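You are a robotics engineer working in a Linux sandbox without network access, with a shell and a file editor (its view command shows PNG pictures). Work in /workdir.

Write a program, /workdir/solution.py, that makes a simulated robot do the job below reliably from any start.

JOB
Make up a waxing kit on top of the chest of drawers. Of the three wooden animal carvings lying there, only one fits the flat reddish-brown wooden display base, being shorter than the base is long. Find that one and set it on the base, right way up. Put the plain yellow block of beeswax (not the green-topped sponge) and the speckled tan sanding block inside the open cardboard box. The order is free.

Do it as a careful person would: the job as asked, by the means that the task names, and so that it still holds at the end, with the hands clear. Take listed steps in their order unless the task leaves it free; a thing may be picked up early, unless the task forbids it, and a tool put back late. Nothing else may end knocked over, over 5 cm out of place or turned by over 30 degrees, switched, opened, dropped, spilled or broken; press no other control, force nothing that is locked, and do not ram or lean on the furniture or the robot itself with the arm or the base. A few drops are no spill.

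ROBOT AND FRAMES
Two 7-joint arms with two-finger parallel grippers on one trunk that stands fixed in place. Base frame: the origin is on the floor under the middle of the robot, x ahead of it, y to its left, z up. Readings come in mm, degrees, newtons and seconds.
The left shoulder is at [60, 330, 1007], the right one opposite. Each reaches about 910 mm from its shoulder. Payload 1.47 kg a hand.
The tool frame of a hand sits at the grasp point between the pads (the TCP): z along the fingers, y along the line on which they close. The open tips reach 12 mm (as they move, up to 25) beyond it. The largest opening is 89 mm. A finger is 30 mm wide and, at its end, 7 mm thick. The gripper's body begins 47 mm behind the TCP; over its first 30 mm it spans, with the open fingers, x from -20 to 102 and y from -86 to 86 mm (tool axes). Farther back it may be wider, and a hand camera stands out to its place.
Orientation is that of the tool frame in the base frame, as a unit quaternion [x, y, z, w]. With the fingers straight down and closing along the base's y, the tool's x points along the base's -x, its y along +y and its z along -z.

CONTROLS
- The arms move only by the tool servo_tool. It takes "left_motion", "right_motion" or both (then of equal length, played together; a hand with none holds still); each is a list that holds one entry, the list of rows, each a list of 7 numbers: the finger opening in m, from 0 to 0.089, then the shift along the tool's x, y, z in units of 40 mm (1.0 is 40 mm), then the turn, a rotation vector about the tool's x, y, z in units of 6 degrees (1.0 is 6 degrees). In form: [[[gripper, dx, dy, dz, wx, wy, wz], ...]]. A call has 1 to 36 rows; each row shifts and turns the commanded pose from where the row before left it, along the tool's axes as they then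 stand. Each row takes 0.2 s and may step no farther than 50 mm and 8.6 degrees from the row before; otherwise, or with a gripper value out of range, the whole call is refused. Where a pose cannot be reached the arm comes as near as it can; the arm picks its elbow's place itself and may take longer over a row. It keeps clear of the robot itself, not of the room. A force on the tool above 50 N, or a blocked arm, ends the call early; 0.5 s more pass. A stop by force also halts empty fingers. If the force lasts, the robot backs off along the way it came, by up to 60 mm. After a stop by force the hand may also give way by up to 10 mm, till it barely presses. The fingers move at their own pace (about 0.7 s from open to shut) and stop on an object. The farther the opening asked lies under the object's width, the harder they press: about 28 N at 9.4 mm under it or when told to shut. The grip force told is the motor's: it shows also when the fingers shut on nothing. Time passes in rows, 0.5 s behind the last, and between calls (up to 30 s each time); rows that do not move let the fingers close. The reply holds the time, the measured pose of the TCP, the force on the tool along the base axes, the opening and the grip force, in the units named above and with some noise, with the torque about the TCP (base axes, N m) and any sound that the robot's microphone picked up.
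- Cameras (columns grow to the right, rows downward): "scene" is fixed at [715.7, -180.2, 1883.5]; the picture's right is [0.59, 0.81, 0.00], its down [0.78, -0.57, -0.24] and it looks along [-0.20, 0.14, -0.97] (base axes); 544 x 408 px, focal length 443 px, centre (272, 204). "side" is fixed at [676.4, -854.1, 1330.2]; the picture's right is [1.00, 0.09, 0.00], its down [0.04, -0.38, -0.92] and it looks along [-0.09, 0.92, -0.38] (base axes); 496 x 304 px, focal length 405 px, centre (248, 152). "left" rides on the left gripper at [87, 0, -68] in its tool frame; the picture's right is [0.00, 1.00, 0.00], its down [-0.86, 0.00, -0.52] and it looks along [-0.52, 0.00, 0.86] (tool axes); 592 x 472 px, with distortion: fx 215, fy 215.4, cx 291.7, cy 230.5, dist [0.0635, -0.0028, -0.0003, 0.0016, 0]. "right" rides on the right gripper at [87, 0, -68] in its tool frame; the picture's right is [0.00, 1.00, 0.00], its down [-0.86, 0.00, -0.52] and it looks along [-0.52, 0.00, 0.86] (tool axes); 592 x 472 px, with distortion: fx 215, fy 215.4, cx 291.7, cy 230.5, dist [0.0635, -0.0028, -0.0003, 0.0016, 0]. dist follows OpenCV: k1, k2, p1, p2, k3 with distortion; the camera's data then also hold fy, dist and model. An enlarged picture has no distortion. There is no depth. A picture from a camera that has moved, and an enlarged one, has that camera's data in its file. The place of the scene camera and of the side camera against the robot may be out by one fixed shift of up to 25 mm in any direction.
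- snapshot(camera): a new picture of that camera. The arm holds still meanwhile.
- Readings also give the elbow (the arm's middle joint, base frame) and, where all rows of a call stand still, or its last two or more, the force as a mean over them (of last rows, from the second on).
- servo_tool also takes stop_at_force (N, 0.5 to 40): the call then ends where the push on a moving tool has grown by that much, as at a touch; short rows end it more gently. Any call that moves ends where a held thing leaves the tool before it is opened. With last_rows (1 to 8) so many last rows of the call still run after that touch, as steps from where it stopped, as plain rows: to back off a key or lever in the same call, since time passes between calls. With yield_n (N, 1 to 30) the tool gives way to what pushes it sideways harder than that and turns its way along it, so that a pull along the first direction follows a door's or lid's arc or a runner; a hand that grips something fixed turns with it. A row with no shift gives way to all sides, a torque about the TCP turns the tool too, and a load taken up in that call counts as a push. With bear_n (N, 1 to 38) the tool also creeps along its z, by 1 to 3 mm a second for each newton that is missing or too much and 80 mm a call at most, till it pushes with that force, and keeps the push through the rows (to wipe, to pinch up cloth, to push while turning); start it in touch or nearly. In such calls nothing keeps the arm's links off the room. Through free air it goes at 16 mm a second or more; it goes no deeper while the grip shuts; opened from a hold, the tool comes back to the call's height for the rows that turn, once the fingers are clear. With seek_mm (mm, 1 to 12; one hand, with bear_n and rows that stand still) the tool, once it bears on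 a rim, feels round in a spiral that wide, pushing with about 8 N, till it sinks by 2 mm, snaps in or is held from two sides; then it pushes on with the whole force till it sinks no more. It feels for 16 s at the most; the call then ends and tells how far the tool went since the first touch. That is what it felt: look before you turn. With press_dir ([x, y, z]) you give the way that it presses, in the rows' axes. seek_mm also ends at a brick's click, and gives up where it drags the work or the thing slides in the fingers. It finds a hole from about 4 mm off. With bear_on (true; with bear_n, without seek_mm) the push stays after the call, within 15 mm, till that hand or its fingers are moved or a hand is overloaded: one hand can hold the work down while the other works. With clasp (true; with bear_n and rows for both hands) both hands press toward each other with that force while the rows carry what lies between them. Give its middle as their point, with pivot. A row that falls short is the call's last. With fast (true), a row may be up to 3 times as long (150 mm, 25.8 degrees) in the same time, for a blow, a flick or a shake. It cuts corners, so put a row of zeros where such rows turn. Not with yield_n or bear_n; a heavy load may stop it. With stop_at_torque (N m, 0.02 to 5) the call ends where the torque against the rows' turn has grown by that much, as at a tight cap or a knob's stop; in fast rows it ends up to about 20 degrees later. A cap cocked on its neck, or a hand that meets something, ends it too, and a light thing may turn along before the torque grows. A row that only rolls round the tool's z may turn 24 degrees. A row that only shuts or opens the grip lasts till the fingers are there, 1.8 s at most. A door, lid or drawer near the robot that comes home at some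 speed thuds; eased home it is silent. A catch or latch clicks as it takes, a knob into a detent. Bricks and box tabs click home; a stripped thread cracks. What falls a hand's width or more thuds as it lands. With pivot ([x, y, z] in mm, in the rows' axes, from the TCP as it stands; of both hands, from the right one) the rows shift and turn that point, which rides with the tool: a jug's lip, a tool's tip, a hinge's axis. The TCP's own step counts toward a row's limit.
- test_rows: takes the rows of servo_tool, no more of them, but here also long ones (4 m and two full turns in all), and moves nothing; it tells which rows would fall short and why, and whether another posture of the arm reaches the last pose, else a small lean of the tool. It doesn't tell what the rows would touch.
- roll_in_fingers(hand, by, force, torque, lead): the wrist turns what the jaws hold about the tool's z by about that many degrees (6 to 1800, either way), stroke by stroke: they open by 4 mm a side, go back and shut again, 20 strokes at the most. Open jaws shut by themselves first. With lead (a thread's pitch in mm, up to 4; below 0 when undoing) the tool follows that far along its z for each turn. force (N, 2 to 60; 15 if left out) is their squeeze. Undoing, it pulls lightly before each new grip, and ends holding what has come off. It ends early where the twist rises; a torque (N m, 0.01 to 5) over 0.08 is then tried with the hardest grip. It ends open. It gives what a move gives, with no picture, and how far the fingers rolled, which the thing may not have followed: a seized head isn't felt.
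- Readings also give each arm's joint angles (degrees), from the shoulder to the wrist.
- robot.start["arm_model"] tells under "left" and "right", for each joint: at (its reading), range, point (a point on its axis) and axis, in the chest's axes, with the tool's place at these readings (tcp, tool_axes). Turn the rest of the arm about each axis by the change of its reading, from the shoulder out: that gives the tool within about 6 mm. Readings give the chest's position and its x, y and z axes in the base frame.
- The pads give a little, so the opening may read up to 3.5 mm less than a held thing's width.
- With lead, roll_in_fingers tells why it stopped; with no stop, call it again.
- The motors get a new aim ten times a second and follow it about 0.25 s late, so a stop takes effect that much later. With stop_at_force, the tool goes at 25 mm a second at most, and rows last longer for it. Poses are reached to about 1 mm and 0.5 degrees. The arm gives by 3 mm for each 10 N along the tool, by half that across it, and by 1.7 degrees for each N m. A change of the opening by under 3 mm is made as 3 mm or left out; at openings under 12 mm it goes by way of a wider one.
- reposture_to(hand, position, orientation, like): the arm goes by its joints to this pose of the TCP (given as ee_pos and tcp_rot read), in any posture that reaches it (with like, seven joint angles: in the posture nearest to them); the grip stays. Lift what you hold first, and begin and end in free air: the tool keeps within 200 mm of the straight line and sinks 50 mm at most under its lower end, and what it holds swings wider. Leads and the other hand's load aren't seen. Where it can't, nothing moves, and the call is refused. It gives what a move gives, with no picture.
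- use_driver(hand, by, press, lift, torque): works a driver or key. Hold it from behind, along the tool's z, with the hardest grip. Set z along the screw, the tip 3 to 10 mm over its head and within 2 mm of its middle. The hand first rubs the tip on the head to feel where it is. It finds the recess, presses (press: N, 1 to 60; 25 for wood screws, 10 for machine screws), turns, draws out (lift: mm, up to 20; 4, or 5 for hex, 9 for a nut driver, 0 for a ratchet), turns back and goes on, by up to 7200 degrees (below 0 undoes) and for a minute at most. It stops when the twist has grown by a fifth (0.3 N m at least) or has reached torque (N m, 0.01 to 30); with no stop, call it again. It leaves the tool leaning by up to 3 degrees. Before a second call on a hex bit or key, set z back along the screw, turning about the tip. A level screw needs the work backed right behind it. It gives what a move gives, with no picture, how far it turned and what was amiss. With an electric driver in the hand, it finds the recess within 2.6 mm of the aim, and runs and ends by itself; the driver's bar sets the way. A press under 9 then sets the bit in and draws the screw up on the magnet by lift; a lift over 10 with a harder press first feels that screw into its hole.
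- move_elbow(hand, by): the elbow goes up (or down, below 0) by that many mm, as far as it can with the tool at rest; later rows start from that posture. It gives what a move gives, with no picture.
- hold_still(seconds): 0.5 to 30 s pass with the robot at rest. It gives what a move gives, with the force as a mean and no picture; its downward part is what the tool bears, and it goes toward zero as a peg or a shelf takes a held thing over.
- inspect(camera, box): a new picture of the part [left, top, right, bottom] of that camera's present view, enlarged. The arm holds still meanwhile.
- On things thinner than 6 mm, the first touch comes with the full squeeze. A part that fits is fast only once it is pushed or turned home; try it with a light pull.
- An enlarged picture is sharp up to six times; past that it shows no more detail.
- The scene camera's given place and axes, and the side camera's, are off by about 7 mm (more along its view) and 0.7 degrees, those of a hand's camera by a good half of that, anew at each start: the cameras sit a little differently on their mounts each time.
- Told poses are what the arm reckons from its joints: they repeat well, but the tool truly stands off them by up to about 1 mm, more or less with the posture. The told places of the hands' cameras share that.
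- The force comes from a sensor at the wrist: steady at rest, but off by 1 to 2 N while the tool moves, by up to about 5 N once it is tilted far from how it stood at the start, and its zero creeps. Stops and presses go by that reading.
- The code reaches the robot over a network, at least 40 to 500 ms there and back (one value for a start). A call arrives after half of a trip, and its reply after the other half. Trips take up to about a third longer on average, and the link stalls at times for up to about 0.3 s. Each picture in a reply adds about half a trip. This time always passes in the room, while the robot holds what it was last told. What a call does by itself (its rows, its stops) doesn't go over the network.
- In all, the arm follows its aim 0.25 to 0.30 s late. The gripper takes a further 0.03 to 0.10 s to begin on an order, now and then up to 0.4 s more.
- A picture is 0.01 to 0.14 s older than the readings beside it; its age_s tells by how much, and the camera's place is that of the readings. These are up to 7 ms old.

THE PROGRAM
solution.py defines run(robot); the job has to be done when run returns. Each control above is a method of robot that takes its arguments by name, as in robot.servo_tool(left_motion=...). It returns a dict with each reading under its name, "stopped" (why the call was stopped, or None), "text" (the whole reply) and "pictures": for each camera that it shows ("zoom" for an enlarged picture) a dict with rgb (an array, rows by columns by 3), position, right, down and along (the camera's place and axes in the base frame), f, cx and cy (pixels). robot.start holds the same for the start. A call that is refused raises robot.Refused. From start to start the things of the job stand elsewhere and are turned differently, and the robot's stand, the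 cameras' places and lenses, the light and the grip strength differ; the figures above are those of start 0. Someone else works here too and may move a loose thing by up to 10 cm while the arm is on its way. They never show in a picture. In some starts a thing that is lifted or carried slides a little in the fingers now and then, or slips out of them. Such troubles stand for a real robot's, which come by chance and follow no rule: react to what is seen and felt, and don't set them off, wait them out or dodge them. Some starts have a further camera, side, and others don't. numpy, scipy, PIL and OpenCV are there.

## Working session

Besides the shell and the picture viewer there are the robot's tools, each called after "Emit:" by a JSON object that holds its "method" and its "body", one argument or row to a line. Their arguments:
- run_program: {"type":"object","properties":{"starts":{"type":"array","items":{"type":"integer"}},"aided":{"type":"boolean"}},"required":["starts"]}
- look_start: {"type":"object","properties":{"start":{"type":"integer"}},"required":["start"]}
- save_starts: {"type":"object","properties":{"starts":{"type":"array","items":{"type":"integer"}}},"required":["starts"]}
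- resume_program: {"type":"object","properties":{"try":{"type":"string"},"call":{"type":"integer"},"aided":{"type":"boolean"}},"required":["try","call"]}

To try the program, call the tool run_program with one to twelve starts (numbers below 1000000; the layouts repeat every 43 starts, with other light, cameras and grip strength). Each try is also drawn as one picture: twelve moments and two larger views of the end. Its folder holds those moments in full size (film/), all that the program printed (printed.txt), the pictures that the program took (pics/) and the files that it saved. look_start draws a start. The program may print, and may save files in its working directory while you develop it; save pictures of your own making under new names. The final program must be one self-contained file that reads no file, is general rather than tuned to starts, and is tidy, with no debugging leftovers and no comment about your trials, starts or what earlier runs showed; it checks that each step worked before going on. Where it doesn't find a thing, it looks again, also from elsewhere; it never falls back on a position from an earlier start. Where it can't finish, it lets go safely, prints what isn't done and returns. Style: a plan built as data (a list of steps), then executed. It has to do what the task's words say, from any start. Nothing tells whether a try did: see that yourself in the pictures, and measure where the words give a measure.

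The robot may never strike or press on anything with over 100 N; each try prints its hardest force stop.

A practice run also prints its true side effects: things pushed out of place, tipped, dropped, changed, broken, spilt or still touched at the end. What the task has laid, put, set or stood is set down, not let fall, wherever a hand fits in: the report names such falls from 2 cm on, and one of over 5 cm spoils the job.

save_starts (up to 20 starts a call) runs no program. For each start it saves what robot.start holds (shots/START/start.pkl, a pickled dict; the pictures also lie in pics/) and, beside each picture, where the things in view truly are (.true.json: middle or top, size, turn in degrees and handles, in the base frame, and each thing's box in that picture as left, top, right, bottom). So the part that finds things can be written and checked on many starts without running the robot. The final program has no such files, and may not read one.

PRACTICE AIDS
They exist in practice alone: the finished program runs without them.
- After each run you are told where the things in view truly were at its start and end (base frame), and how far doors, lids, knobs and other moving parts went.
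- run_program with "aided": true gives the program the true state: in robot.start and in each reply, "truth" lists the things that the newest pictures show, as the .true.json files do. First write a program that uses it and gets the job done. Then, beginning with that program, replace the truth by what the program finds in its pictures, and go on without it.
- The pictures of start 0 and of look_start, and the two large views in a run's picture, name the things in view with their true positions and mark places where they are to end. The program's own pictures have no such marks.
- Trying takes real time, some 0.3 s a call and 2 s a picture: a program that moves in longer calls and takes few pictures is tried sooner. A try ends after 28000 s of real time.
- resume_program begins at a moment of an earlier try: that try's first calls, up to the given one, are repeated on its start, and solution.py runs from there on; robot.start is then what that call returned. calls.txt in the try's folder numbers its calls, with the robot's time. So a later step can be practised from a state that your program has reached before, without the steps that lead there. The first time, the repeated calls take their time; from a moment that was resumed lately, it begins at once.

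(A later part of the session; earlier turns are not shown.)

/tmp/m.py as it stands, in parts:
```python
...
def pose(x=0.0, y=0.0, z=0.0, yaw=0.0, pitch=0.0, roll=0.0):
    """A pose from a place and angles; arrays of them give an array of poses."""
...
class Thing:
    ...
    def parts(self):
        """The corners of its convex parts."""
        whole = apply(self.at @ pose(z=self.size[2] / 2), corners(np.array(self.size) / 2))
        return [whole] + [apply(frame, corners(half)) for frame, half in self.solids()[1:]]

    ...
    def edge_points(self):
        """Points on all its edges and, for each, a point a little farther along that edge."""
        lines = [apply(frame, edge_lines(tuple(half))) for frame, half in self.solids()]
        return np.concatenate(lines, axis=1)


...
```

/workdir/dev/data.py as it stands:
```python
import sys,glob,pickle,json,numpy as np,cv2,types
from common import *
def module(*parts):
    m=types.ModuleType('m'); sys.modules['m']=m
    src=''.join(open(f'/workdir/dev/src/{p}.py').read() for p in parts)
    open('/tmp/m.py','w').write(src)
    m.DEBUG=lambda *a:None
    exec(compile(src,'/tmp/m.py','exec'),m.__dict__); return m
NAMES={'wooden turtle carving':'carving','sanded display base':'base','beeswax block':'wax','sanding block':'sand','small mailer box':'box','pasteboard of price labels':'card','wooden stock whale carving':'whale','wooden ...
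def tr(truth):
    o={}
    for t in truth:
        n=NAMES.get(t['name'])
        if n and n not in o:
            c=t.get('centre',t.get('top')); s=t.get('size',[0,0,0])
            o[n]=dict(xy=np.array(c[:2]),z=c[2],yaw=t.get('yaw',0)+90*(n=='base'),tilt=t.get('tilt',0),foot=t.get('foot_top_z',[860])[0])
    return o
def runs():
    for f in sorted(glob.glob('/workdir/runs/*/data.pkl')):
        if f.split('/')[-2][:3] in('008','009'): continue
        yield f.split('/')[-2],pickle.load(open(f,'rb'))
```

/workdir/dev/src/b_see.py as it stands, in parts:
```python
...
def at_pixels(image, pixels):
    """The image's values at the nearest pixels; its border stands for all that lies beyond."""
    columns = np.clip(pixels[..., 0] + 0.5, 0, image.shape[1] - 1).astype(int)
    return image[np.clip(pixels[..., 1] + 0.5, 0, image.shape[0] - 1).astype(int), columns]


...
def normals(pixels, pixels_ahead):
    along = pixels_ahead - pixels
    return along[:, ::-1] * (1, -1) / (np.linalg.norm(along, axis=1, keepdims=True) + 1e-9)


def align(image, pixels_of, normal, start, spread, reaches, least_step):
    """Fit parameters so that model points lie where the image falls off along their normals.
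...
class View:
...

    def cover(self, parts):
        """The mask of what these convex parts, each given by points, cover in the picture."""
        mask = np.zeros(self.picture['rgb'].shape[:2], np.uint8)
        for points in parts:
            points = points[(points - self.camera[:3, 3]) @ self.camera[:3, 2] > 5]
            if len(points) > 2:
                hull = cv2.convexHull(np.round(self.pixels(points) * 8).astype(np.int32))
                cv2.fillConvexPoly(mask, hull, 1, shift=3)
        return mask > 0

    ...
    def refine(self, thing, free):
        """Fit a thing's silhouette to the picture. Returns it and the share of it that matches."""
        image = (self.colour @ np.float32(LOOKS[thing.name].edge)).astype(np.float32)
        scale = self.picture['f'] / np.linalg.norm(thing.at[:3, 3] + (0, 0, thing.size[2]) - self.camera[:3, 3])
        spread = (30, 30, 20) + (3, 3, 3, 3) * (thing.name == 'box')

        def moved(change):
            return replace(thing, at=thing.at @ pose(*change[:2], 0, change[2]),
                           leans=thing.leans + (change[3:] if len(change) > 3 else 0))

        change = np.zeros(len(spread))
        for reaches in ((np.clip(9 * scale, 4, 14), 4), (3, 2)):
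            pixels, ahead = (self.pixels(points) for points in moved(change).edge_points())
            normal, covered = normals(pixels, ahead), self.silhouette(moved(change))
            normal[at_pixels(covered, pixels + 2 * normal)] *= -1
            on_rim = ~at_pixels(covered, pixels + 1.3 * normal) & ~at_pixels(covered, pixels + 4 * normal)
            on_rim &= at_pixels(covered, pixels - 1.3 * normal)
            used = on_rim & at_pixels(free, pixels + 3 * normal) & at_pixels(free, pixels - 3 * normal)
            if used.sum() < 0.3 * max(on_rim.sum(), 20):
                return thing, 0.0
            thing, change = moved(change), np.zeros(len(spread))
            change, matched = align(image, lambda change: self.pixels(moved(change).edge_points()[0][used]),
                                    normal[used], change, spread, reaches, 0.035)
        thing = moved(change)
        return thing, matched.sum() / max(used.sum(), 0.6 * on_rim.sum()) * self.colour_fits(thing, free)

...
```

View /workdir/view/g.png

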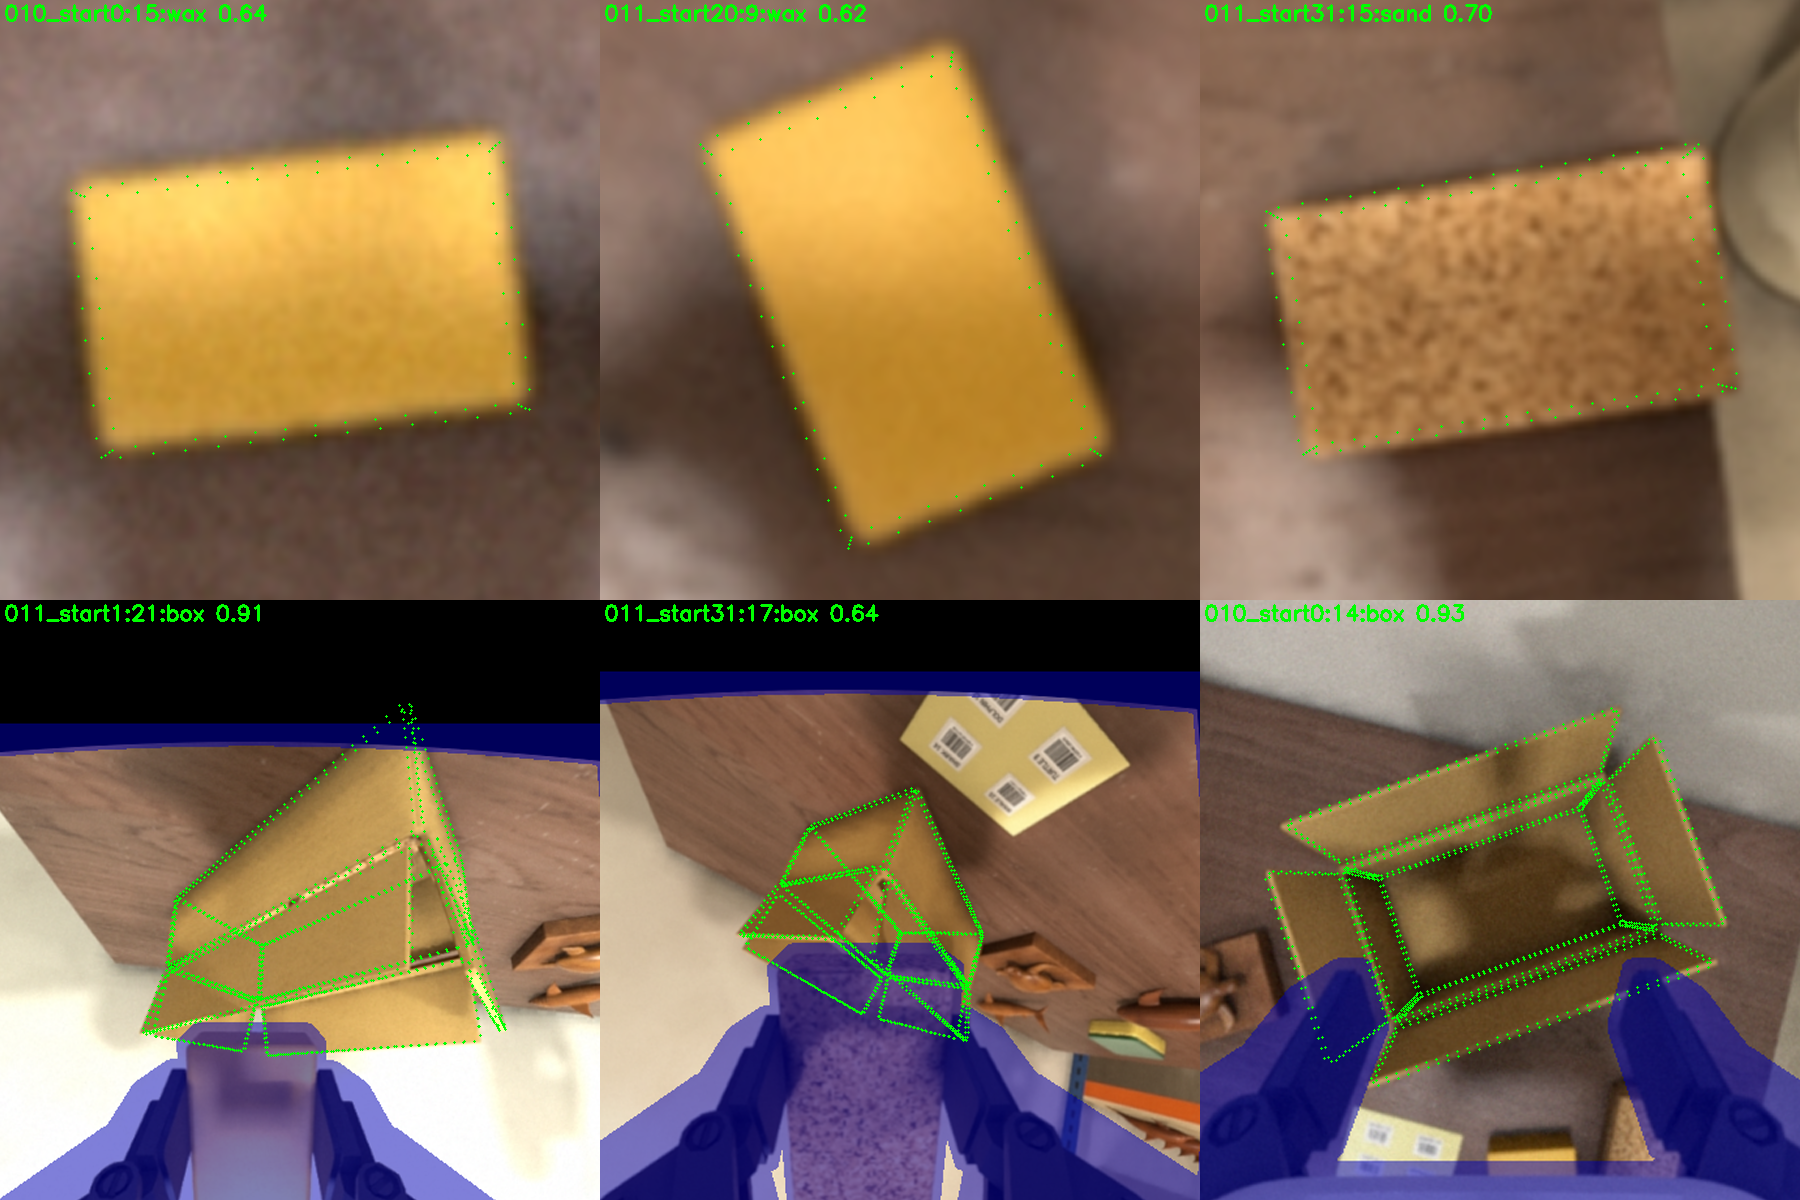

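```bash
cd /workdir/dev; python3 - <<'EOF'
s=open('src/b_see.py').read()
old=s[s.index("        spread = (30, 30, 20) + (3, 3, 3, 3)"):s.index("        return thing, matched.sum()")]
new='''        spread = (1, 30, 30, 20) + (3, 3, 3, 3) * (thing.name == 'box')   # blur (px), x, y, yaw, flaps

        def moved(change):
            return replace(thing, at=thing.at @ pose(*change[1:3], 0, change[3]),
                           leans=thing.leans + (change[4:] if len(change) > 4 else 0))

        def rim_pixels(change):
            return self.pixels(moved(change).edge_points()[0][used]) + change[0] * normal[used]

        for reaches in ((np.clip(9 * scale, 4, 14), 4), (3, 2)):
            pixels, ahead = (self.pixels(points) for points in thing.edge_points())
            normal, covered = normals(pixels, ahead), self.cover(thing.parts(), fine=4)
            normal[at_pixels(covered, 4 * (pixels + 2 * normal))] *= -1
            inside, near, far = (at_pixels(covered, 4 * (pixels + by * normal)) for by in (-1, 0.5, 4))
            on_rim = inside & ~near & ~far
            used = on_rim & at_pixels(free, pixels + 3 * normal) & at_pixels(free, pixels - 3 * normal)
            if used.sum() < 0.3 * max(on_rim.sum(), 20):
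                return thing, 0.0
            change, matched = align(image, rim_pixels, normal[used], np.zeros(len(spread)), spread, reaches, 0.035)
            thing = moved(change)
'''
s=s.replace(old,new)
s=s.replace("""    def cover(self, parts):
        \"\"\"The mask of what these convex parts, each given by points, cover in the picture.\"\"\"
        mask = np.zeros(self.picture['rgb'].shape[:2], np.uint8)""","""    def cover(self, parts, fine=1):
        \"\"\"The mask of what these convex parts, each given by points, cover in the picture.\"\"\"
        mask = np.zeros(np.multiply(self.picture['rgb'].shape[:2], fine), np.uint8)""")
s=s.replace("np.round(self.pixels(points) * 8)","np.round(self.pixels(points) * 8 * fine)")
open('src/b_see.py','w').write(s)
EOF
python3 t_fit.py
```

```text
011_start31 17 box [-3.   2.7  0.4  0.7  9.3  8.1 11.   9.8]
base*h     18/ 18 mean [1.1 1.6 0. ] rms [1.2 1.7 0.3] max [2.  2.8 0.6] [0.94 0.96 1.  ] 
baseh      50/ 50 mean [1.4 0.5 0.2] rms [2.2 1.9 0.6] max [4.5 4.5 1.3] [0.76 0.91 1.  ] 
basel      16/ 16 mean [ 0.2 -0.   0.1] rms [2.2 1.  0.3] max [6.1 2.2 0.7] [0.79 0.91 0.99] 
box*h      25/ 25 mean [-0.  -0.1  0.1] rms [1.  0.7 0.3] max [2.6 1.6 0.5] [0.81 0.84 0.92] (array([11.4, 11.3,  7.6, 13.9]), array([1.6, 1.6, 1.7, 1.8]))
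box*l      10/ 10 mean [1.3 0.6 0.1] rms [2.1 1.6 0.4] max [3.6 3.1 0.9] [0.69 0.72 0.84] (array([12.2, 10.9,  8.4, 14.1]), array([3. , 1.5, 2.4, 3. ]))
boxh       51/ 52 mean [ 1.1  0.  -0.1] rms [2.6 1.9 0.6] max [7.4 4.1 2.4] [0.   0.73 0.87] (array([11.1, 10.3,  9. , 12.6]), array([2.1, 2.1, 3. , 2.8]))
boxl 1
labelsh    53/ 53 mean [ 0.5 -0.1  0. ] rms [1.3 1.3 0.2] max [3.3 3.8 0.5] [0.86 1.   1.  ] 
labelsl    13/ 13 mean [ 0.6 -0.2 -0. ] rms [1.  1.1 0.1] max [2.1 1.6 0.3] [0.94 0.95 1.  ] 
sand*h     11/ 11 mean [ 0.3 -0.1  0.2] rms [1.  0.6 0.7] max [1.6 1.2 1.3] [0.79 0.91 0.95] 
sand*l      8/  8 mean [ 0.5  0.2 -0.2] rms [0.8 0.7 0.6] max [1.5 1.6 1. ] [0.77 0.78 0.83] 
sandh      22/ 22 mean [ 1.1 -1.  -0.4] rms [1.9 2.7 1. ] max [ 4.8 10.5  2.6] [0.51 0.67 0.9 ] 
sandl       5/  6 mean [ 0.7 -0.4 -0.1] rms [1.4 2.  0.9] max [3.1 3.3 1.3] [0.   0.34 0.88] 
wax*h      10/ 10 mean [0.2 0.5 0.5] rms [1.  1.  0.9] max [1.8 1.9 2.2] [0.95 0.97 1.  ] 
wax*l       7/  7 mean [-0.1 -0.4 -0.1] rms [0.8 0.7 0.5] max [1.1 1.  0.9] [0.74 0.75 0.86] 
waxh       48/ 48 mean [ 0.9 -1.5  0.1] rms [1.7 2.6 1. ] max [3.3 7.6 4.1] [0.53 0.8  0.95] 
waxl        6/  7 mean [0.6 0.4 0.5] rms [1.1 1.5 0.8] max [2.1 2.1 1.5] [0.   0.46 0.96] 
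```

```bash
cd /workdir/dev/src; wc -l *; cat a_geom.py
```

```text
  280 a_geom.py
  289 b_see.py
  298 c_plan.py
  278 d_exec.py
    7 r1.py
   68 z_aided.py
 1220 total
"""Make up a waxing kit on the chest of drawers.

The carving that fits goes on the display base; the beeswax and the sanding block go on the
floor of the box. Where the box stands too far off for a hand to reach down into it, it is
drawn nearer by a flap and slid back to its place afterwards.

Lengths are in mm and angles in degrees. A pose is a 4 x 4 matrix in the base frame.
"""
from dataclasses import dataclass, field, replace
from functools import lru_cache
from itertools import combinations, product

import cv2
import numpy as np
from scipy import ndimage, sparse
from scipy.sparse.csgraph import dijkstra
from scipy.spatial.transform import Rotation

TOP = 860.0                                    # height of the chest's top
SIZES = {'box': (216, 126, 74), 'labels': (110, 70, 1), 'base': (120, 85, 20),
         'wax': (80, 50, 25), 'sand': (110, 62, 30)}
CARVING_HEIGHT = 24.0
WORDS = {'wax': 'beeswax', 'sand': 'sanding block', 'base': 'display base', 'box': 'box',
         'carving': 'carving that fits the base'}
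CARD = 3.0                                     # thickness of the box's walls, floor and flaps
FLAPS = [(110, 77, 59, 63), (65, 82, 103.5, 61)] * 2   # hinge's distance and height, half width, length
SHOULDERS = {'left': np.array([60.0, 330.0, 1007.0]), 'right': np.array([60.0, -330.0, 1007.0])}
OPEN = 88.8                                    # widest opening of the fingers
STANDOFF = 60.0                                # straight run along the fingers before a grasp
FINGERS_DOWN = np.diag([1.0, -1.0, -1.0, 1.0])


class Trouble(Exception):
    """A step did not go as planned."""


# ---------------------------------------------------------------- poses and solids

def pose(x=0.0, y=0.0, z=0.0, yaw=0.0, pitch=0.0, roll=0.0):
    """A pose from a place and angles; arrays of them give an array of poses."""
    values = np.stack(np.broadcast_arrays(x, y, z, yaw, pitch, roll), -1).astype(float)
    flat = values.reshape(-1, 6)
    out = np.tile(np.eye(4), (len(flat), 1, 1))
    out[:, :3, :3] = Rotation.from_euler('ZYX', flat[:, 3:], degrees=True).as_matrix()
    out[:, :3, 3] = flat[:, :3]
    return out.reshape(values.shape[:-1] + (4, 4))


def hand_pose(x, y, z, yaw, tilt, roll=0.0):
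    """Fingers down with the camera's side toward yaw; tilt leans the fingertips that way."""
    return pose(x, y, z, yaw, -tilt, roll) @ FINGERS_DOWN


def apply(frame, points):
    return np.asarray(points, float) @ np.swapaxes(frame[..., :3, :3], -1, -2) + frame[..., None, :3, 3]


def wrap(angle, period=360.0):
    return (angle + period / 2) % period - period / 2


def bearing(vector):
    return np.degrees(np.arctan2(vector[..., 1], vector[..., 0]))


def yaw_of(frame):
    return bearing(frame[..., :3, 0])


def apart(a, b):
    """Distance and angle between two poses."""
    turn = Rotation.from_matrix(a[:3, :3].T @ b[:3, :3]).magnitude()
    return np.linalg.norm(a[:3, 3] - b[:3, 3]), np.degrees(turn)


def between(a, b, step, turn):
    """Evenly spaced poses after a up to b, at most step and turn apart."""
    distance, angle = apart(a, b)
    count = max(1, int(np.ceil(max(distance / step, angle / turn))))
    share = np.arange(1, count + 1)[:, None] / count
    axis = Rotation.from_matrix(a[:3, :3].T @ b[:3, :3]).as_rotvec()
    out = np.tile(np.eye(4), (count, 1, 1))
    out[:, :3, :3] = a[:3, :3] @ Rotation.from_rotvec(axis * share).as_matrix()
    out[:, :3, 3] = a[:3, 3] + (b[:3, 3] - a[:3, 3]) * share
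    return out


def backed_off(tool, by=STANDOFF):
    return tool @ pose(z=-by)


def corners(half):
    return np.array(list(product((-1, 1), repeat=len(half)))) * np.asarray(half, float)


def dotted(line, step):
    """Points along a broken line."""
    line = np.asarray(line, float)
    return np.concatenate([np.linspace(a, b, int(np.linalg.norm(b - a) / step) + 2)
                           for a, b in zip(line, line[1:])])


@lru_cache(None)
def edge_lines(half):
    points, ahead = [], []
    for a, b in combinations(corners(half), 2):
        length = np.linalg.norm(b - a)
        if np.count_nonzero(b - a) == 1 and length > 12:
            on_edge = a + (b - a) / length * np.linspace(4, length - 4, int(length / 6))[:, None]
            points.append(on_edge)
            ahead.append(on_edge + (b - a) / length)
    return np.array([np.concatenate(points), np.concatenate(ahead)])


def clearance(points, solids):
    """Least distance from the points to the solids, each a pose and three half sizes."""
    points = points.reshape(-1, 3)
    least = np.inf
    for frame, half in solids:
        out = np.abs((points - frame[:3, 3]) @ frame[:3, :3]) - half
        least = min(least, (np.linalg.norm(np.maximum(out, 0), axis=1) + np.minimum(out.max(1), 0)).min())
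    return least


def gap(a, size_a, b, size_b):
    """Gap between two rectangles on the top (below 0: overlap); a and b may be arrays of poses."""
    offset = b[..., :2, 3] - a[..., :2, 3]
    sides = [frame[..., :2, k] * size[k] / 2 for frame, size in ((a, size_a), (b, size_b)) for k in (0, 1)]
    widest = -np.inf
    for axis in (frame[..., :2, k] for frame in (a, b) for k in (0, 1)):
        span = sum(np.abs((side * axis).sum(-1)) for side in sides)
        widest = np.maximum(widest, np.abs((offset * axis).sum(-1)) - span)
    return widest


@dataclass
class Thing:
    """Something on the top. Its pose is at the middle of its foot, x along its length."""
    name: str
    at: np.ndarray
    size: tuple
    leans: np.ndarray = field(default_factory=lambda: np.full(4, 11.0))   # of a box's flaps
    waist: float = 0.0                         # width of a carving's body
    grip_at: float = 0.0                       # where along a carving the fingers have room
    shape: np.ndarray = None                   # a carving's outline, in its own frame

    @property
    def xy(self):
        return self.at[:2, 3]

    def flap(self, k):
        """Pose of a flap's hinge in the box's frame: x outward, z up along the flap."""
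        return pose(yaw=90 * k) @ pose(FLAPS[k][0], 0, FLAPS[k][1], pitch=self.leans[k])

    def solids(self):
        half = np.array(self.size) / 2
        if self.name != 'box':
            return [(self.at @ pose(z=half[2]), half)]
        parts = []
        for k, (_, _, width, length) in enumerate(FLAPS):
            wall = pose(yaw=90 * k) @ pose(half[k % 2] - CARD / 2, 0, half[2])
            parts += [(wall, (CARD / 2, half[1 - k % 2], half[2])),
                      (self.flap(k) @ pose(z=length / 2), (CARD / 2, width, length / 2))]
        return [(self.at @ part, np.array(half)) for part, half in parts]

    def outline(self):
        """Points along the edges of its foot, in its own frame."""
        ring = corners(np.array(self.size[:2]) / 2)[[0, 1, 3, 2, 0]]
        return dotted(np.c_[ring, np.zeros(5)], 8)

    def parts(self):
        """The corners of its convex parts."""
        whole = apply(self.at @ pose(z=self.size[2] / 2), corners(np.array(self.size) / 2))
        return [whole] + [apply(frame, corners(half)) for frame, half in self.solids()[1:]]

    def rims(self, outward):
        """Matching points round its foot and round its upper edge, set outward by so much."""
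        foot, upper = [], []
        for k in range(4):
            along = np.linspace(-0.85, 0.85, 9 if k % 2 else 6) * self.size[1 - k % 2] / 2
            edge = np.c_[np.full_like(along, outward), along, 0 * along]
            side = pose(yaw=90 * k) @ pose(x=self.size[k % 2] / 2)
            foot.append(apply(side, edge))
            upper.append(apply(self.flap(k) @ pose(z=FLAPS[k][3]) if self.name == 'box'
                               else side @ pose(z=self.size[2]), edge))
        return np.array([np.concatenate(foot), np.concatenate(upper)])

    def edge_points(self):
        """Points on all its edges and, for each, a point a little farther along that edge."""
        lines = [apply(frame, edge_lines(tuple(half))) for frame, half in self.solids()]
        return np.concatenate(lines, axis=1)


# ---------------------------------------------------------------- the hand's shape and reach

def fingertip(opening):
    """How far the fingertips reach beyond the TCP."""
    return np.sqrt(55 ** 2 - (opening / 2 - 9) ** 2) - 29.9


@lru_cache(None)
def hand_points(opening):
    """Points on the edges of fingers, knuckles, body, wrist, camera and plug, in the tool frame."""
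    pad, tip = opening / 2, fingertip(opening)
    bend = np.arcsin((pad - 9) / 55) + np.radians(27)
    knuckle = (6.5, 35 + 56.4 * np.sin(bend), 56.4 * np.cos(bend) - 90.9)
    fourfold = [[(15, pad, tip), (15, pad + 7, tip), (15, pad + 7, tip - 9), (13, pad + 17, tip - 46)],
                [(7, pad + 15, tip - 12), (7, pad + 31, tip - 57), knuckle, (6.5, 45, -95)],
                [(25, 0, -48), (25, 40, -48), (38, 35, -155), (35, 35, -280)],
                [(20, 52, -60), (20, 52, -170)]]
    twofold = [[(76, 12, -82), (95, 12, -68), (110, 12, -88), (91, 12, -101), (37, 12, -125)],
               [(-32, 17, -86), (-56, 17, -86), (-56, 17, -123)]]
    points = [dotted(line, 7) * (x, y, 1) for line in fourfold for x in (1, -1) for y in (1, -1)]
    points += [dotted(line, 7) * (1, y, 1) for line in twofold for y in (1, 0, -1)]
    return np.concatenate(points)


def slack(hand, tool):
    """How much farther the arm could stretch at these poses; below 0 they are out of reach."""
    axis = tool[..., :3, 2]
    to_shoulder = SHOULDERS[hand] - (tool[..., :3, 3] - 247 * axis)
    along = (to_shoulder * axis).sum(-1)
    across = np.linalg.norm(to_shoulder - along[..., None] * axis, axis=-1)
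    wrist_room = (150 - np.abs(wrist_turn(hand, tool))) * 3
    return np.minimum(649 - np.hypot(along, across - 76), wrist_room)


def outward(hand, xy):
    return bearing(xy - SHOULDERS[hand][:2])


def wrist_turn(hand, tool):
    return wrap(yaw_of(tool) - outward(hand, tool[..., :2, 3]))


def nearer_hand(xy):
    return min(SHOULDERS, key=lambda hand: np.linalg.norm(xy - SHOULDERS[hand][:2]))


def within_reach(hand, tool):
    """The pose, leaned outward and then drawn in as far as the arm needs to reach it."""
    tool, way = tool.copy(), pose(yaw=outward(hand, tool[:2, 3]))
    lean = (way @ pose(pitch=-2) @ way.T)[:3, :3]
    for _ in range(60):
        if slack(hand, tool) > 15:
            break
        if tool[:3, 2] @ way[:3, 0] < 0.7:
            tool[:3, :3] = lean @ tool[:3, :3]
        else:
            tool[:3, 3] -= 5 * way[:3, 0]
    return tool


def posture(model, chest, tool):
    """Joint angles for a pose, with the elbow up and the arm as little twisted as can be."""
    rest, limits = np.array(model['at']), np.array(model['range'])
    origins, axes = np.array(model['point']) + chest, np.array(model['axis'], float)
    axes /= np.linalg.norm(axes, axis=1, keepdims=True)
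    tool_at_rest = np.eye(4)
    tool_at_rest[:3, :3], tool_at_rest[:3, 3] = np.array(model['tool_axes']).T, model['tcp'] + chest
    heading = bearing(backed_off(tool, 200)[:3, 3] - origins[0])
    sense = np.sign(axes[0, 2])
    plain = np.array([sense * heading, 30, 0, 80, 0, 60, -sense * wrap(yaw_of(tool) - heading)])
    joints = plain.copy()
    for _ in range(60):
        chain, links = np.eye(4), []
        for origin, axis, angle in zip(origins, axes, np.radians(joints - rest)):
            links.append((apply(chain, [origin])[0], chain[:3, :3] @ axis))
            turn = np.eye(4)
            turn[:3, :3] = Rotation.from_rotvec(axis * angle).as_matrix()
            turn[:3, 3] = origin - turn[:3, :3] @ origin
            chain = chain @ turn
        now = chain @ tool_at_rest
        error = np.r_[tool[:3, 3] - now[:3, 3], 200 * Rotation.from_matrix(tool[:3, :3] @ now[:3, :3].T).as_rotvec()]
        jacobian = np.array([np.r_[np.cross(axis, now[:3, 3] - origin), 200 * axis] for origin, axis in links]).T
        inverse = jacobian.T @ np.linalg.inv(jacobian @ jacobian.T + 50 * np.eye(6))
        untwist = np.radians(plain - joints) * (0, 0, 0.3, 0, 0.1, 0, 0)
        change = np.degrees(inverse @ (error - jacobian @ untwist) + untwist)
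        joints = np.clip(joints + change / max(1, np.abs(change).max() / 15), limits[:, 0] + 3, limits[:, 1] - 3)
    return joints
```

```bash
cd /workdir/dev/src; cat b_see.py
```

```text
# ---------------------------------------------------------------- pictures

def undistorted(picture):
    """The picture as a pinhole camera would give it, and a mask of the part that holds data."""
    rgb = np.dstack([picture['rgb'], np.ones(picture['rgb'].shape[:2])]).astype(np.float32)
    if 'dist' in picture:
        f, cx, cy = picture['f'], picture['cx'], picture['cy']
        lens, pinhole = (np.array([[f, 0, cx], [0, fy, cy], [0, 0, 1]]) for fy in (picture['fy'], f))
        rgb = cv2.undistort(rgb, lens, np.array(picture['dist']), None, pinhole)
    return rgb[..., :3], rgb[..., 3] > 0.99


def project(picture, camera, points):
    local = (points - camera[:3, 3]) @ camera[:3, :3]
    pixels = local[..., :2] / np.maximum(local[..., 2:], 1) * picture['f'] + (picture['cx'], picture['cy'])
    return np.clip(pixels, -2e4, 2e4)


def at_pixels(image, pixels):
    """The image's values at the nearest pixels; its border stands for all that lies beyond."""
    columns = np.clip(pixels[..., 0] + 0.5, 0, image.shape[1] - 1).astype(int)
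    return image[np.clip(pixels[..., 1] + 0.5, 0, image.shape[0] - 1).astype(int), columns]


def grown(mask, by):
    return cv2.dilate(mask.astype(np.uint8), cv2.getStructuringElement(cv2.MORPH_ELLIPSE, (2 * by + 1,) * 2)) > 0


def normals(pixels, pixels_ahead):
    along = pixels_ahead - pixels
    return along[:, ::-1] * (1, -1) / (np.linalg.norm(along, axis=1, keepdims=True) + 1e-9)


def align(image, pixels_of, normal, start, spread, reaches, least_step):
    """Fit parameters so that model points lie where the image falls off along their normals.

    Returns the parameters and, for each point, whether it ends on such an edge.
    """
    def fall(pixels):
        return np.subtract(*(ndimage.map_coordinates(image, np.moveaxis(pixels + side * normal[:, None], -1, 0)[::-1],
                                                     order=1, mode='nearest') for side in (-0.8, 0.8)))

    values, spread = np.array(start, float), np.array(spread, float)
    for reach in reaches:
        pixels, shifts = pixels_of(values), np.arange(-reach, reach + 0.01, 0.25)
        steps = fall(pixels[:, None] + shifts[:, None] * normal[:, None])
        peak = np.maximum(steps - 0.6 * steps.max(1, keepdims=True), 0) + 1e-9
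        miss, found = peak @ shifts / peak.sum(1), steps.max(1) > least_step
        jacobian = np.array([((pixels_of(values + 0.01 * unit) - pixels) * normal).sum(1) / 0.01
                             for unit in np.eye(len(values))]).T
        change = np.zeros(len(values))
        for scale in (reach, reach / 2, reach / 4, 0.5, 0.5):
            weight = found / (1 + ((miss - jacobian @ change) / scale) ** 2) / 0.6 ** 2
            change = np.linalg.solve(jacobian.T @ (jacobian * weight[:, None]) + np.diag(spread ** -2),
                                     jacobian.T @ (weight * miss) - (values - start) / spread ** 2)
        values = values + change
    return values, found & (np.abs(miss - jacobian @ change) < 1.2)


def camera_mount(picture, opening):
    """The pose of a hand's camera in the tool frame, found from where it sees the fingers."""
    edges = [((-9, 0, 10.29), (9, 0, 10.29), 8), ((-14.15, 0, -19), (-14.15, 0, 6), 8),
             ((14, 2.6, 11.59), (14, 5.6, 11.59), 4), ((15.5, 7.47, 7), (15.5, 7.47, -2), 5),
             ((7, 14.81, -5), (7, 14.81, -19), 7)]
    points = np.concatenate([np.linspace(a, b, count) for a, b, count in edges]) + (0, opening / 2, 0)
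    ahead = points + np.concatenate([np.tile(np.subtract(b, a) / 100, (count, 1)) for a, b, count in edges])
    points, ahead = np.r_[points, ahead * (1, -1, 1)], np.r_[ahead, points * (1, -1, 1)]
    nominal = pose(86.8, 0, -68, pitch=-31.13) @ pose(yaw=90)

    def mount(error):
        return pose(*error[:3]) @ nominal @ pose(0, 0, 0, *error[3:])

    normal = normals(project(picture, nominal, points), project(picture, nominal, ahead))
    bright = cv2.GaussianBlur(undistorted(picture)[0].max(2), (0, 0), 0.6) + 10
    shifts = np.array(list(product(np.arange(-15, 15.1, 1.5), repeat=3)))
    pixels = project(picture, nominal, points - shifts[:, None])
    contrast = np.log(at_pixels(bright, pixels - 2.5 * normal) / at_pixels(bright, pixels + 2.5 * normal))
    shift = shifts[np.clip(-contrast, -0.7, 0.7).mean(1).argmax()]
    error, _ = align(-bright, lambda error: project(picture, mount(error), points), normal,
                     np.r_[shift, 0, 0, 0], (8, 8, 8, 0.25, 0.25, 0.25), (6, 4, 3, 2, 2), 6)
    return mount(error)


@dataclass
class Look:
    """How a thing stands out. Colours are log(R/G), log(G/B) and log(G), less those of the bare top."""
    edge: tuple                                # the mix of them that is higher on the thing than round it
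    low: tuple                                 # the bounds of its colour
    high: tuple


LOOKS = {'box': Look((0, 1, 0), (-0.15, 0.12, -2), (0.35, 2, 2)),
         'labels': Look((-0.8, 0.5, 0.3), (-0.45, -0.35, -0.2), (-0.07, 0.45, 2)),
         'base': Look((0.3, 0.8, 0), (0.06, 0.1, -1), (0.45, 0.6, 0.6)),
         'wax': Look((0, 1, 0), (-0.4, 0.3, -0.6), (0.15, 2, 2)),
         'sand': Look((0, 1, 0.1), (-0.25, 0.05, -0.4), (0.15, 0.45, 2))}


class View:
    """A picture with its camera's pose, as colours relative to the bare top."""

    def __init__(self, picture, camera=None, hiding=()):
        if camera is None:
            camera = np.eye(4)
            camera[:3] = np.array([picture[key] for key in ('right', 'down', 'along', 'position')]).T
        self.picture, self.camera = picture, camera
        rgb, data = undistorted(picture)
        self.clipped = rgb[..., 0] > 245
        light = np.log(cv2.GaussianBlur(rgb, (0, 0), 0.9) + 4)
        colour = np.dstack([light[..., 0] - light[..., 1], light[..., 1] - light[..., 2], light[..., 1]])
        self.seen = ~grown(~np.pad(data[1:-1, 1:-1], 1), 3) & ~grown(self.cover(hiding), 5)
        smooth = cv2.GaussianBlur(colour, (0, 0), 2)
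        tint = smooth - np.percentile(smooth[data], 15, axis=0)
        wood = self.seen & (tint[..., 0] > 0.12) & (tint[..., 1] < 0.1 + 0.6 * tint[..., 0])
        bare = np.median(smooth[wood], 0) if wood.sum() > 500 else np.median(smooth[data], 0)
        self.colour, self.smooth = colour - bare, smooth - bare

    def pixels(self, points):
        return project(self.picture, self.camera, points)

    def on_level(self, pixels, height):
        """Where the rays through these pixels meet a level plane."""
        rays = (pixels - (self.picture['cx'], self.picture['cy'])) / self.picture['f']
        rays = np.c_[rays, np.ones(len(rays))] @ self.camera[:3, :3].T
        return self.camera[:2, 3] + rays[:, :2] * (height - self.camera[2, 3]) / np.minimum(rays[:, 2:], -0.05)

    def cover(self, parts, fine=1):
        """The mask of what these convex parts, each given by points, cover in the picture."""
        mask = np.zeros(np.multiply(self.picture['rgb'].shape[:2], fine), np.uint8)
        for points in parts:
            points = points[(points - self.camera[:3, 3]) @ self.camera[:3, 2] > 5]
            if len(points) > 2:
                hull = cv2.convexHull(np.round(self.pixels(points) * 8 * fine).astype(np.int32))
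                cv2.fillConvexPoly(mask, hull, 1, shift=3)
        return mask > 0

    def silhouette(self, *things):
        return self.cover(part for thing in things for part in thing.parts())

    def free_of(self, things):
        return self.seen & ~grown(self.silhouette(*things), 2)

    def shows(self, thing, free):
        """The share of a thing's foot that is in plain view."""
        return at_pixels(free, self.pixels(apply(thing.at, thing.outline()))).mean()

    # -- the top

    def top_points(self):
        """The outline of the largest patch that has the top's colour, in the base frame."""
        bare = self.seen & (np.abs(self.smooth[..., 0]) < 0.08) & (np.abs(self.smooth[..., 1]) < 0.11)
        bare = grown(~grown(~bare, 3), 4)
        outlines = cv2.findContours(bare.astype(np.uint8), cv2.RETR_EXTERNAL, cv2.CHAIN_APPROX_SIMPLE)[0]
        if not outlines:
            return np.zeros((0, 2))
        return self.on_level(max(outlines, key=cv2.contourArea)[:, 0].astype(float), TOP)

    # -- things of known shape

    def has_colour(self, name, colours):
        return ((colours > LOOKS[name].low) & (colours < LOOKS[name].high)).all(-1)

    def search(self, model, places, free):
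        """The few poses among the places at which a thing's rims best match the picture."""
        coarse = 1.7 if model.name == 'box' else 1.0
        image = np.where(free, self.colour @ np.float32(LOOKS[model.name].edge), np.nan)
        middles = self.pixels(np.c_[places, np.full(len(places), TOP + model.size[2])])
        places = places[self.has_colour(model.name, at_pixels(self.smooth, middles)) & at_pixels(free, middles)]
        rims = np.array([model.rims(-5 * coarse), model.rims(5 * coarse)])
        turns = np.arange(0, 180, 7.5 / coarse)
        scores = np.zeros((len(turns), len(places)))
        for row, turn in zip(scores, turns):
            points = (rims @ pose(yaw=turn)[:3, :3].T + (0, 0, TOP)) + np.c_[places, 0 * places[:, 0]][:, None, None, None]
            inside, outside = np.moveaxis(at_pixels(image, self.pixels(points)).min(2), 1, 0)
            contrast = np.clip((inside - outside) / 0.17, -0.3, 1)
            row[:] = np.nansum(contrast, 1) / np.maximum(np.isfinite(contrast).sum(1), 0.7 * contrast.shape[1])
        best = []
        while len(best) < 3 and scores.size and scores.max() > 0.35:
            turn, place = np.unravel_index(scores.argmax(), scores.shape)
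            best.append(replace(model, at=pose(*places[place], TOP, turns[turn])))
            scores[:, np.linalg.norm(places - places[place], axis=1) < 20] = 0
        return best

    def refine(self, thing, free):
        """Fit a thing's silhouette to the picture. Returns it and the share of it that matches."""
        image = (self.colour @ np.float32(LOOKS[thing.name].edge)).astype(np.float32)
        scale = self.picture['f'] / np.linalg.norm(thing.at[:3, 3] + (0, 0, thing.size[2]) - self.camera[:3, 3])
        spread = (1, 30, 30, 20) + (3, 3, 3, 3) * (thing.name == 'box')   # blur (px), x, y, yaw, flaps

        def moved(change):
            return replace(thing, at=thing.at @ pose(*change[1:3], 0, change[3]),
                           leans=thing.leans + (change[4:] if len(change) > 4 else 0))

        def rim_pixels(change):
            return self.pixels(moved(change).edge_points()[0][used]) + change[0] * normal[used]

        for reaches in ((np.clip(9 * scale, 4, 14), 4), (3, 2)):
            pixels, ahead = (self.pixels(points) for points in thing.edge_points())
            normal, covered = normals(pixels, ahead), self.cover(thing.parts(), fine=4)
            normal[at_pixels(covered, 4 * (pixels + 2 * normal))] *= -1
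            inside, near, far = (at_pixels(covered, 4 * (pixels + by * normal)) for by in (-1, 0.5, 4))
            on_rim = inside & ~near & ~far
            used = on_rim & at_pixels(free, pixels + 3 * normal) & at_pixels(free, pixels - 3 * normal)
            if used.sum() < 0.3 * max(on_rim.sum(), 20):
                return thing, 0.0
            change, matched = align(image, rim_pixels, normal[used], np.zeros(len(spread)), spread, reaches, 0.035)
            thing = moved(change)
        return thing, matched.sum() / max(used.sum(), 0.6 * on_rim.sum()) * self.colour_fits(thing, free)

    def colour_fits(self, thing, free):
        """Whether the upper face has the thing's colour; glare can bleach all but its dark specks."""
        face = self.cover([apply(thing.at, thing.rims(-4)[1])]) & free
        if face.sum() < 20:
            return False
        if thing.name == 'sand':
            dull = self.colour[face][np.argsort(self.colour[face][:, 2])[:face.sum() // 4]]
            if np.median(dull[:, 0]) < -0.11:
                return False
        return self.has_colour(thing.name, self.smooth[face]).mean() > 0.5

    def trace(self, outline, poses, signed=False):
        """The pose at which a closed outline lies best on edges of the picture, and how well."""
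        outward = normals(outline[:, :2], np.roll(outline[:, :2], -1, 0))
        outward *= np.sign(((outline[:, :2] - outline[:, :2].mean(0)) * outward).sum())
        pair = [self.pixels(apply(poses, outline + side * np.c_[outward, 0 * outward[:, 0]])) for side in (-2.5, 2.5)]
        step = (at_pixels(self.colour, pair[0]) - at_pixels(self.colour, pair[1])) * at_pixels(self.seen, pair[1])[..., None]
        step = ndimage.uniform_filter1d(step, 3, axis=1, mode='wrap')
        strength = step[..., 1] / 0.07 if signed else np.linalg.norm(step * (3, 2, 1), axis=-1) / 0.35
        scores = np.clip(strength, -0.5, 1).mean(1)
        return poses[scores.argmax()], scores.max()

    # -- things of any shape

    def blobs(self, top, known):
        """Masks of the patches on the top that are neither bare nor known things."""
        area = self.cover([apply(top.at, top.rims(25).reshape(-1, 3))]) & self.free_of(known)
        warm = self.colour[..., :2] @ np.float32((0.4, 0.8))
        bare = (area & (np.abs(self.colour[..., 0]) < 0.25) & ~grown(warm > 0.1, 3)).astype(np.float32)
        local = cv2.GaussianBlur(warm * bare, (0, 0), 10) / (cv2.GaussianBlur(bare, (0, 0), 10) + 0.02)
        mask = area & ((warm - np.minimum(local, 0) > 0.15) & (self.colour[..., 0] > -0.08) | (self.colour[..., 0] < -0.4))
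        labels, count = ndimage.label(ndimage.binary_fill_holes(~grown(~grown(mask, 2), 2)))
        sizes = np.bincount(labels.ravel())
        return [labels == k for k in range(1, count + 1) if sizes[k] > 60]

    def footprint(self, blob, height):
        outline = max(cv2.findContours(blob.astype(np.uint8), cv2.RETR_EXTERNAL, cv2.CHAIN_APPROX_NONE)[0], key=len)
        return self.on_level(outline[:, 0].astype(float), TOP + height)

    def as_carving(self, blob):
        """The blob as a wooden carving, measured along its axis of symmetry, or None."""
        outline = self.footprint(blob, CARVING_HEIGHT * 0.4)
        if np.median(self.colour[blob][:, 0]) < 0.04 or not 45 < np.ptp(outline, axis=0).max() < 200:
            return None
        centre, middle = outline.mean(0), 110
        plan = cv2.fillPoly(np.zeros((2 * middle + 1,) * 2, np.uint8), [np.round(outline - centre + middle).astype(np.int32)], 1)
        depth = cv2.distanceTransform(plan, cv2.DIST_L2, 5)
        if depth.max() < 12:
            return None
        core = np.argwhere(depth > 0.6 * depth.max())[:, ::-1].mean(0)

        def symmetry(turn):
            turned = cv2.warpAffine(plan, cv2.getRotationMatrix2D(tuple(core), turn, 1) + np.c_[np.zeros((2, 2)), middle - core], plan.shape)
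            return (turned & turned[::-1]).sum()

        body = pose(*(centre + core - middle), TOP, max(np.arange(0, 180, 1.5), key=symmetry))
        local = apply(np.linalg.inv(body), np.c_[outline, np.full(len(outline), TOP)])
        if -local[:, 0].min() > local[:, 0].max():
            body, local = body @ pose(yaw=180), local * (-1, -1, 1)
        ahead = (local[:, 0].min() + local[:, 0].max()) / 2
        size = (np.ptp(local[:, 0]), 2 * np.abs(local[:, 1]).max(), CARVING_HEIGHT)
        return Thing('carving', body @ pose(x=ahead), size, waist=2 * float(depth.max()), grip_at=-ahead - 3,
                     shape=local - (ahead, 0, 0))


def rectangle(name, points, height):
    """The smallest rectangular thing that holds the points."""
    centre, size, turn = cv2.minAreaRect(np.float32(points))
    return Thing(name, pose(*centre, TOP, turn + 90 * (size[0] < size[1])), (max(size), min(size), height))


def hand_parts(tool, opening):
    """The fingers and the body of a hand as convex parts, for hiding them in its camera's picture."""
    pad, tip = opening / 2, fingertip(opening)
    finger = [(x, pad + y, tip + z) for x in (-15, 15) for y, z in ((0, 0), (8, 0), (0, -40), (16, -12), (19, -48))]
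    knuckle = [(x, y, z) for x in (-13, 13) for y, z in ((pad + 3, tip - 40), (pad + 20, tip - 30), (pad + 50, tip - 70), (5, -70))]
    body = [(x, y, z) for x, z in ((26, -47), (34, -85), (-25, -47)) for y in (-55, 55)]
    return [apply(tool, np.multiply(part, (1, side, 1))) for part in (finger, knuckle) for side in (1, -1)] + [apply(tool, body)]
```

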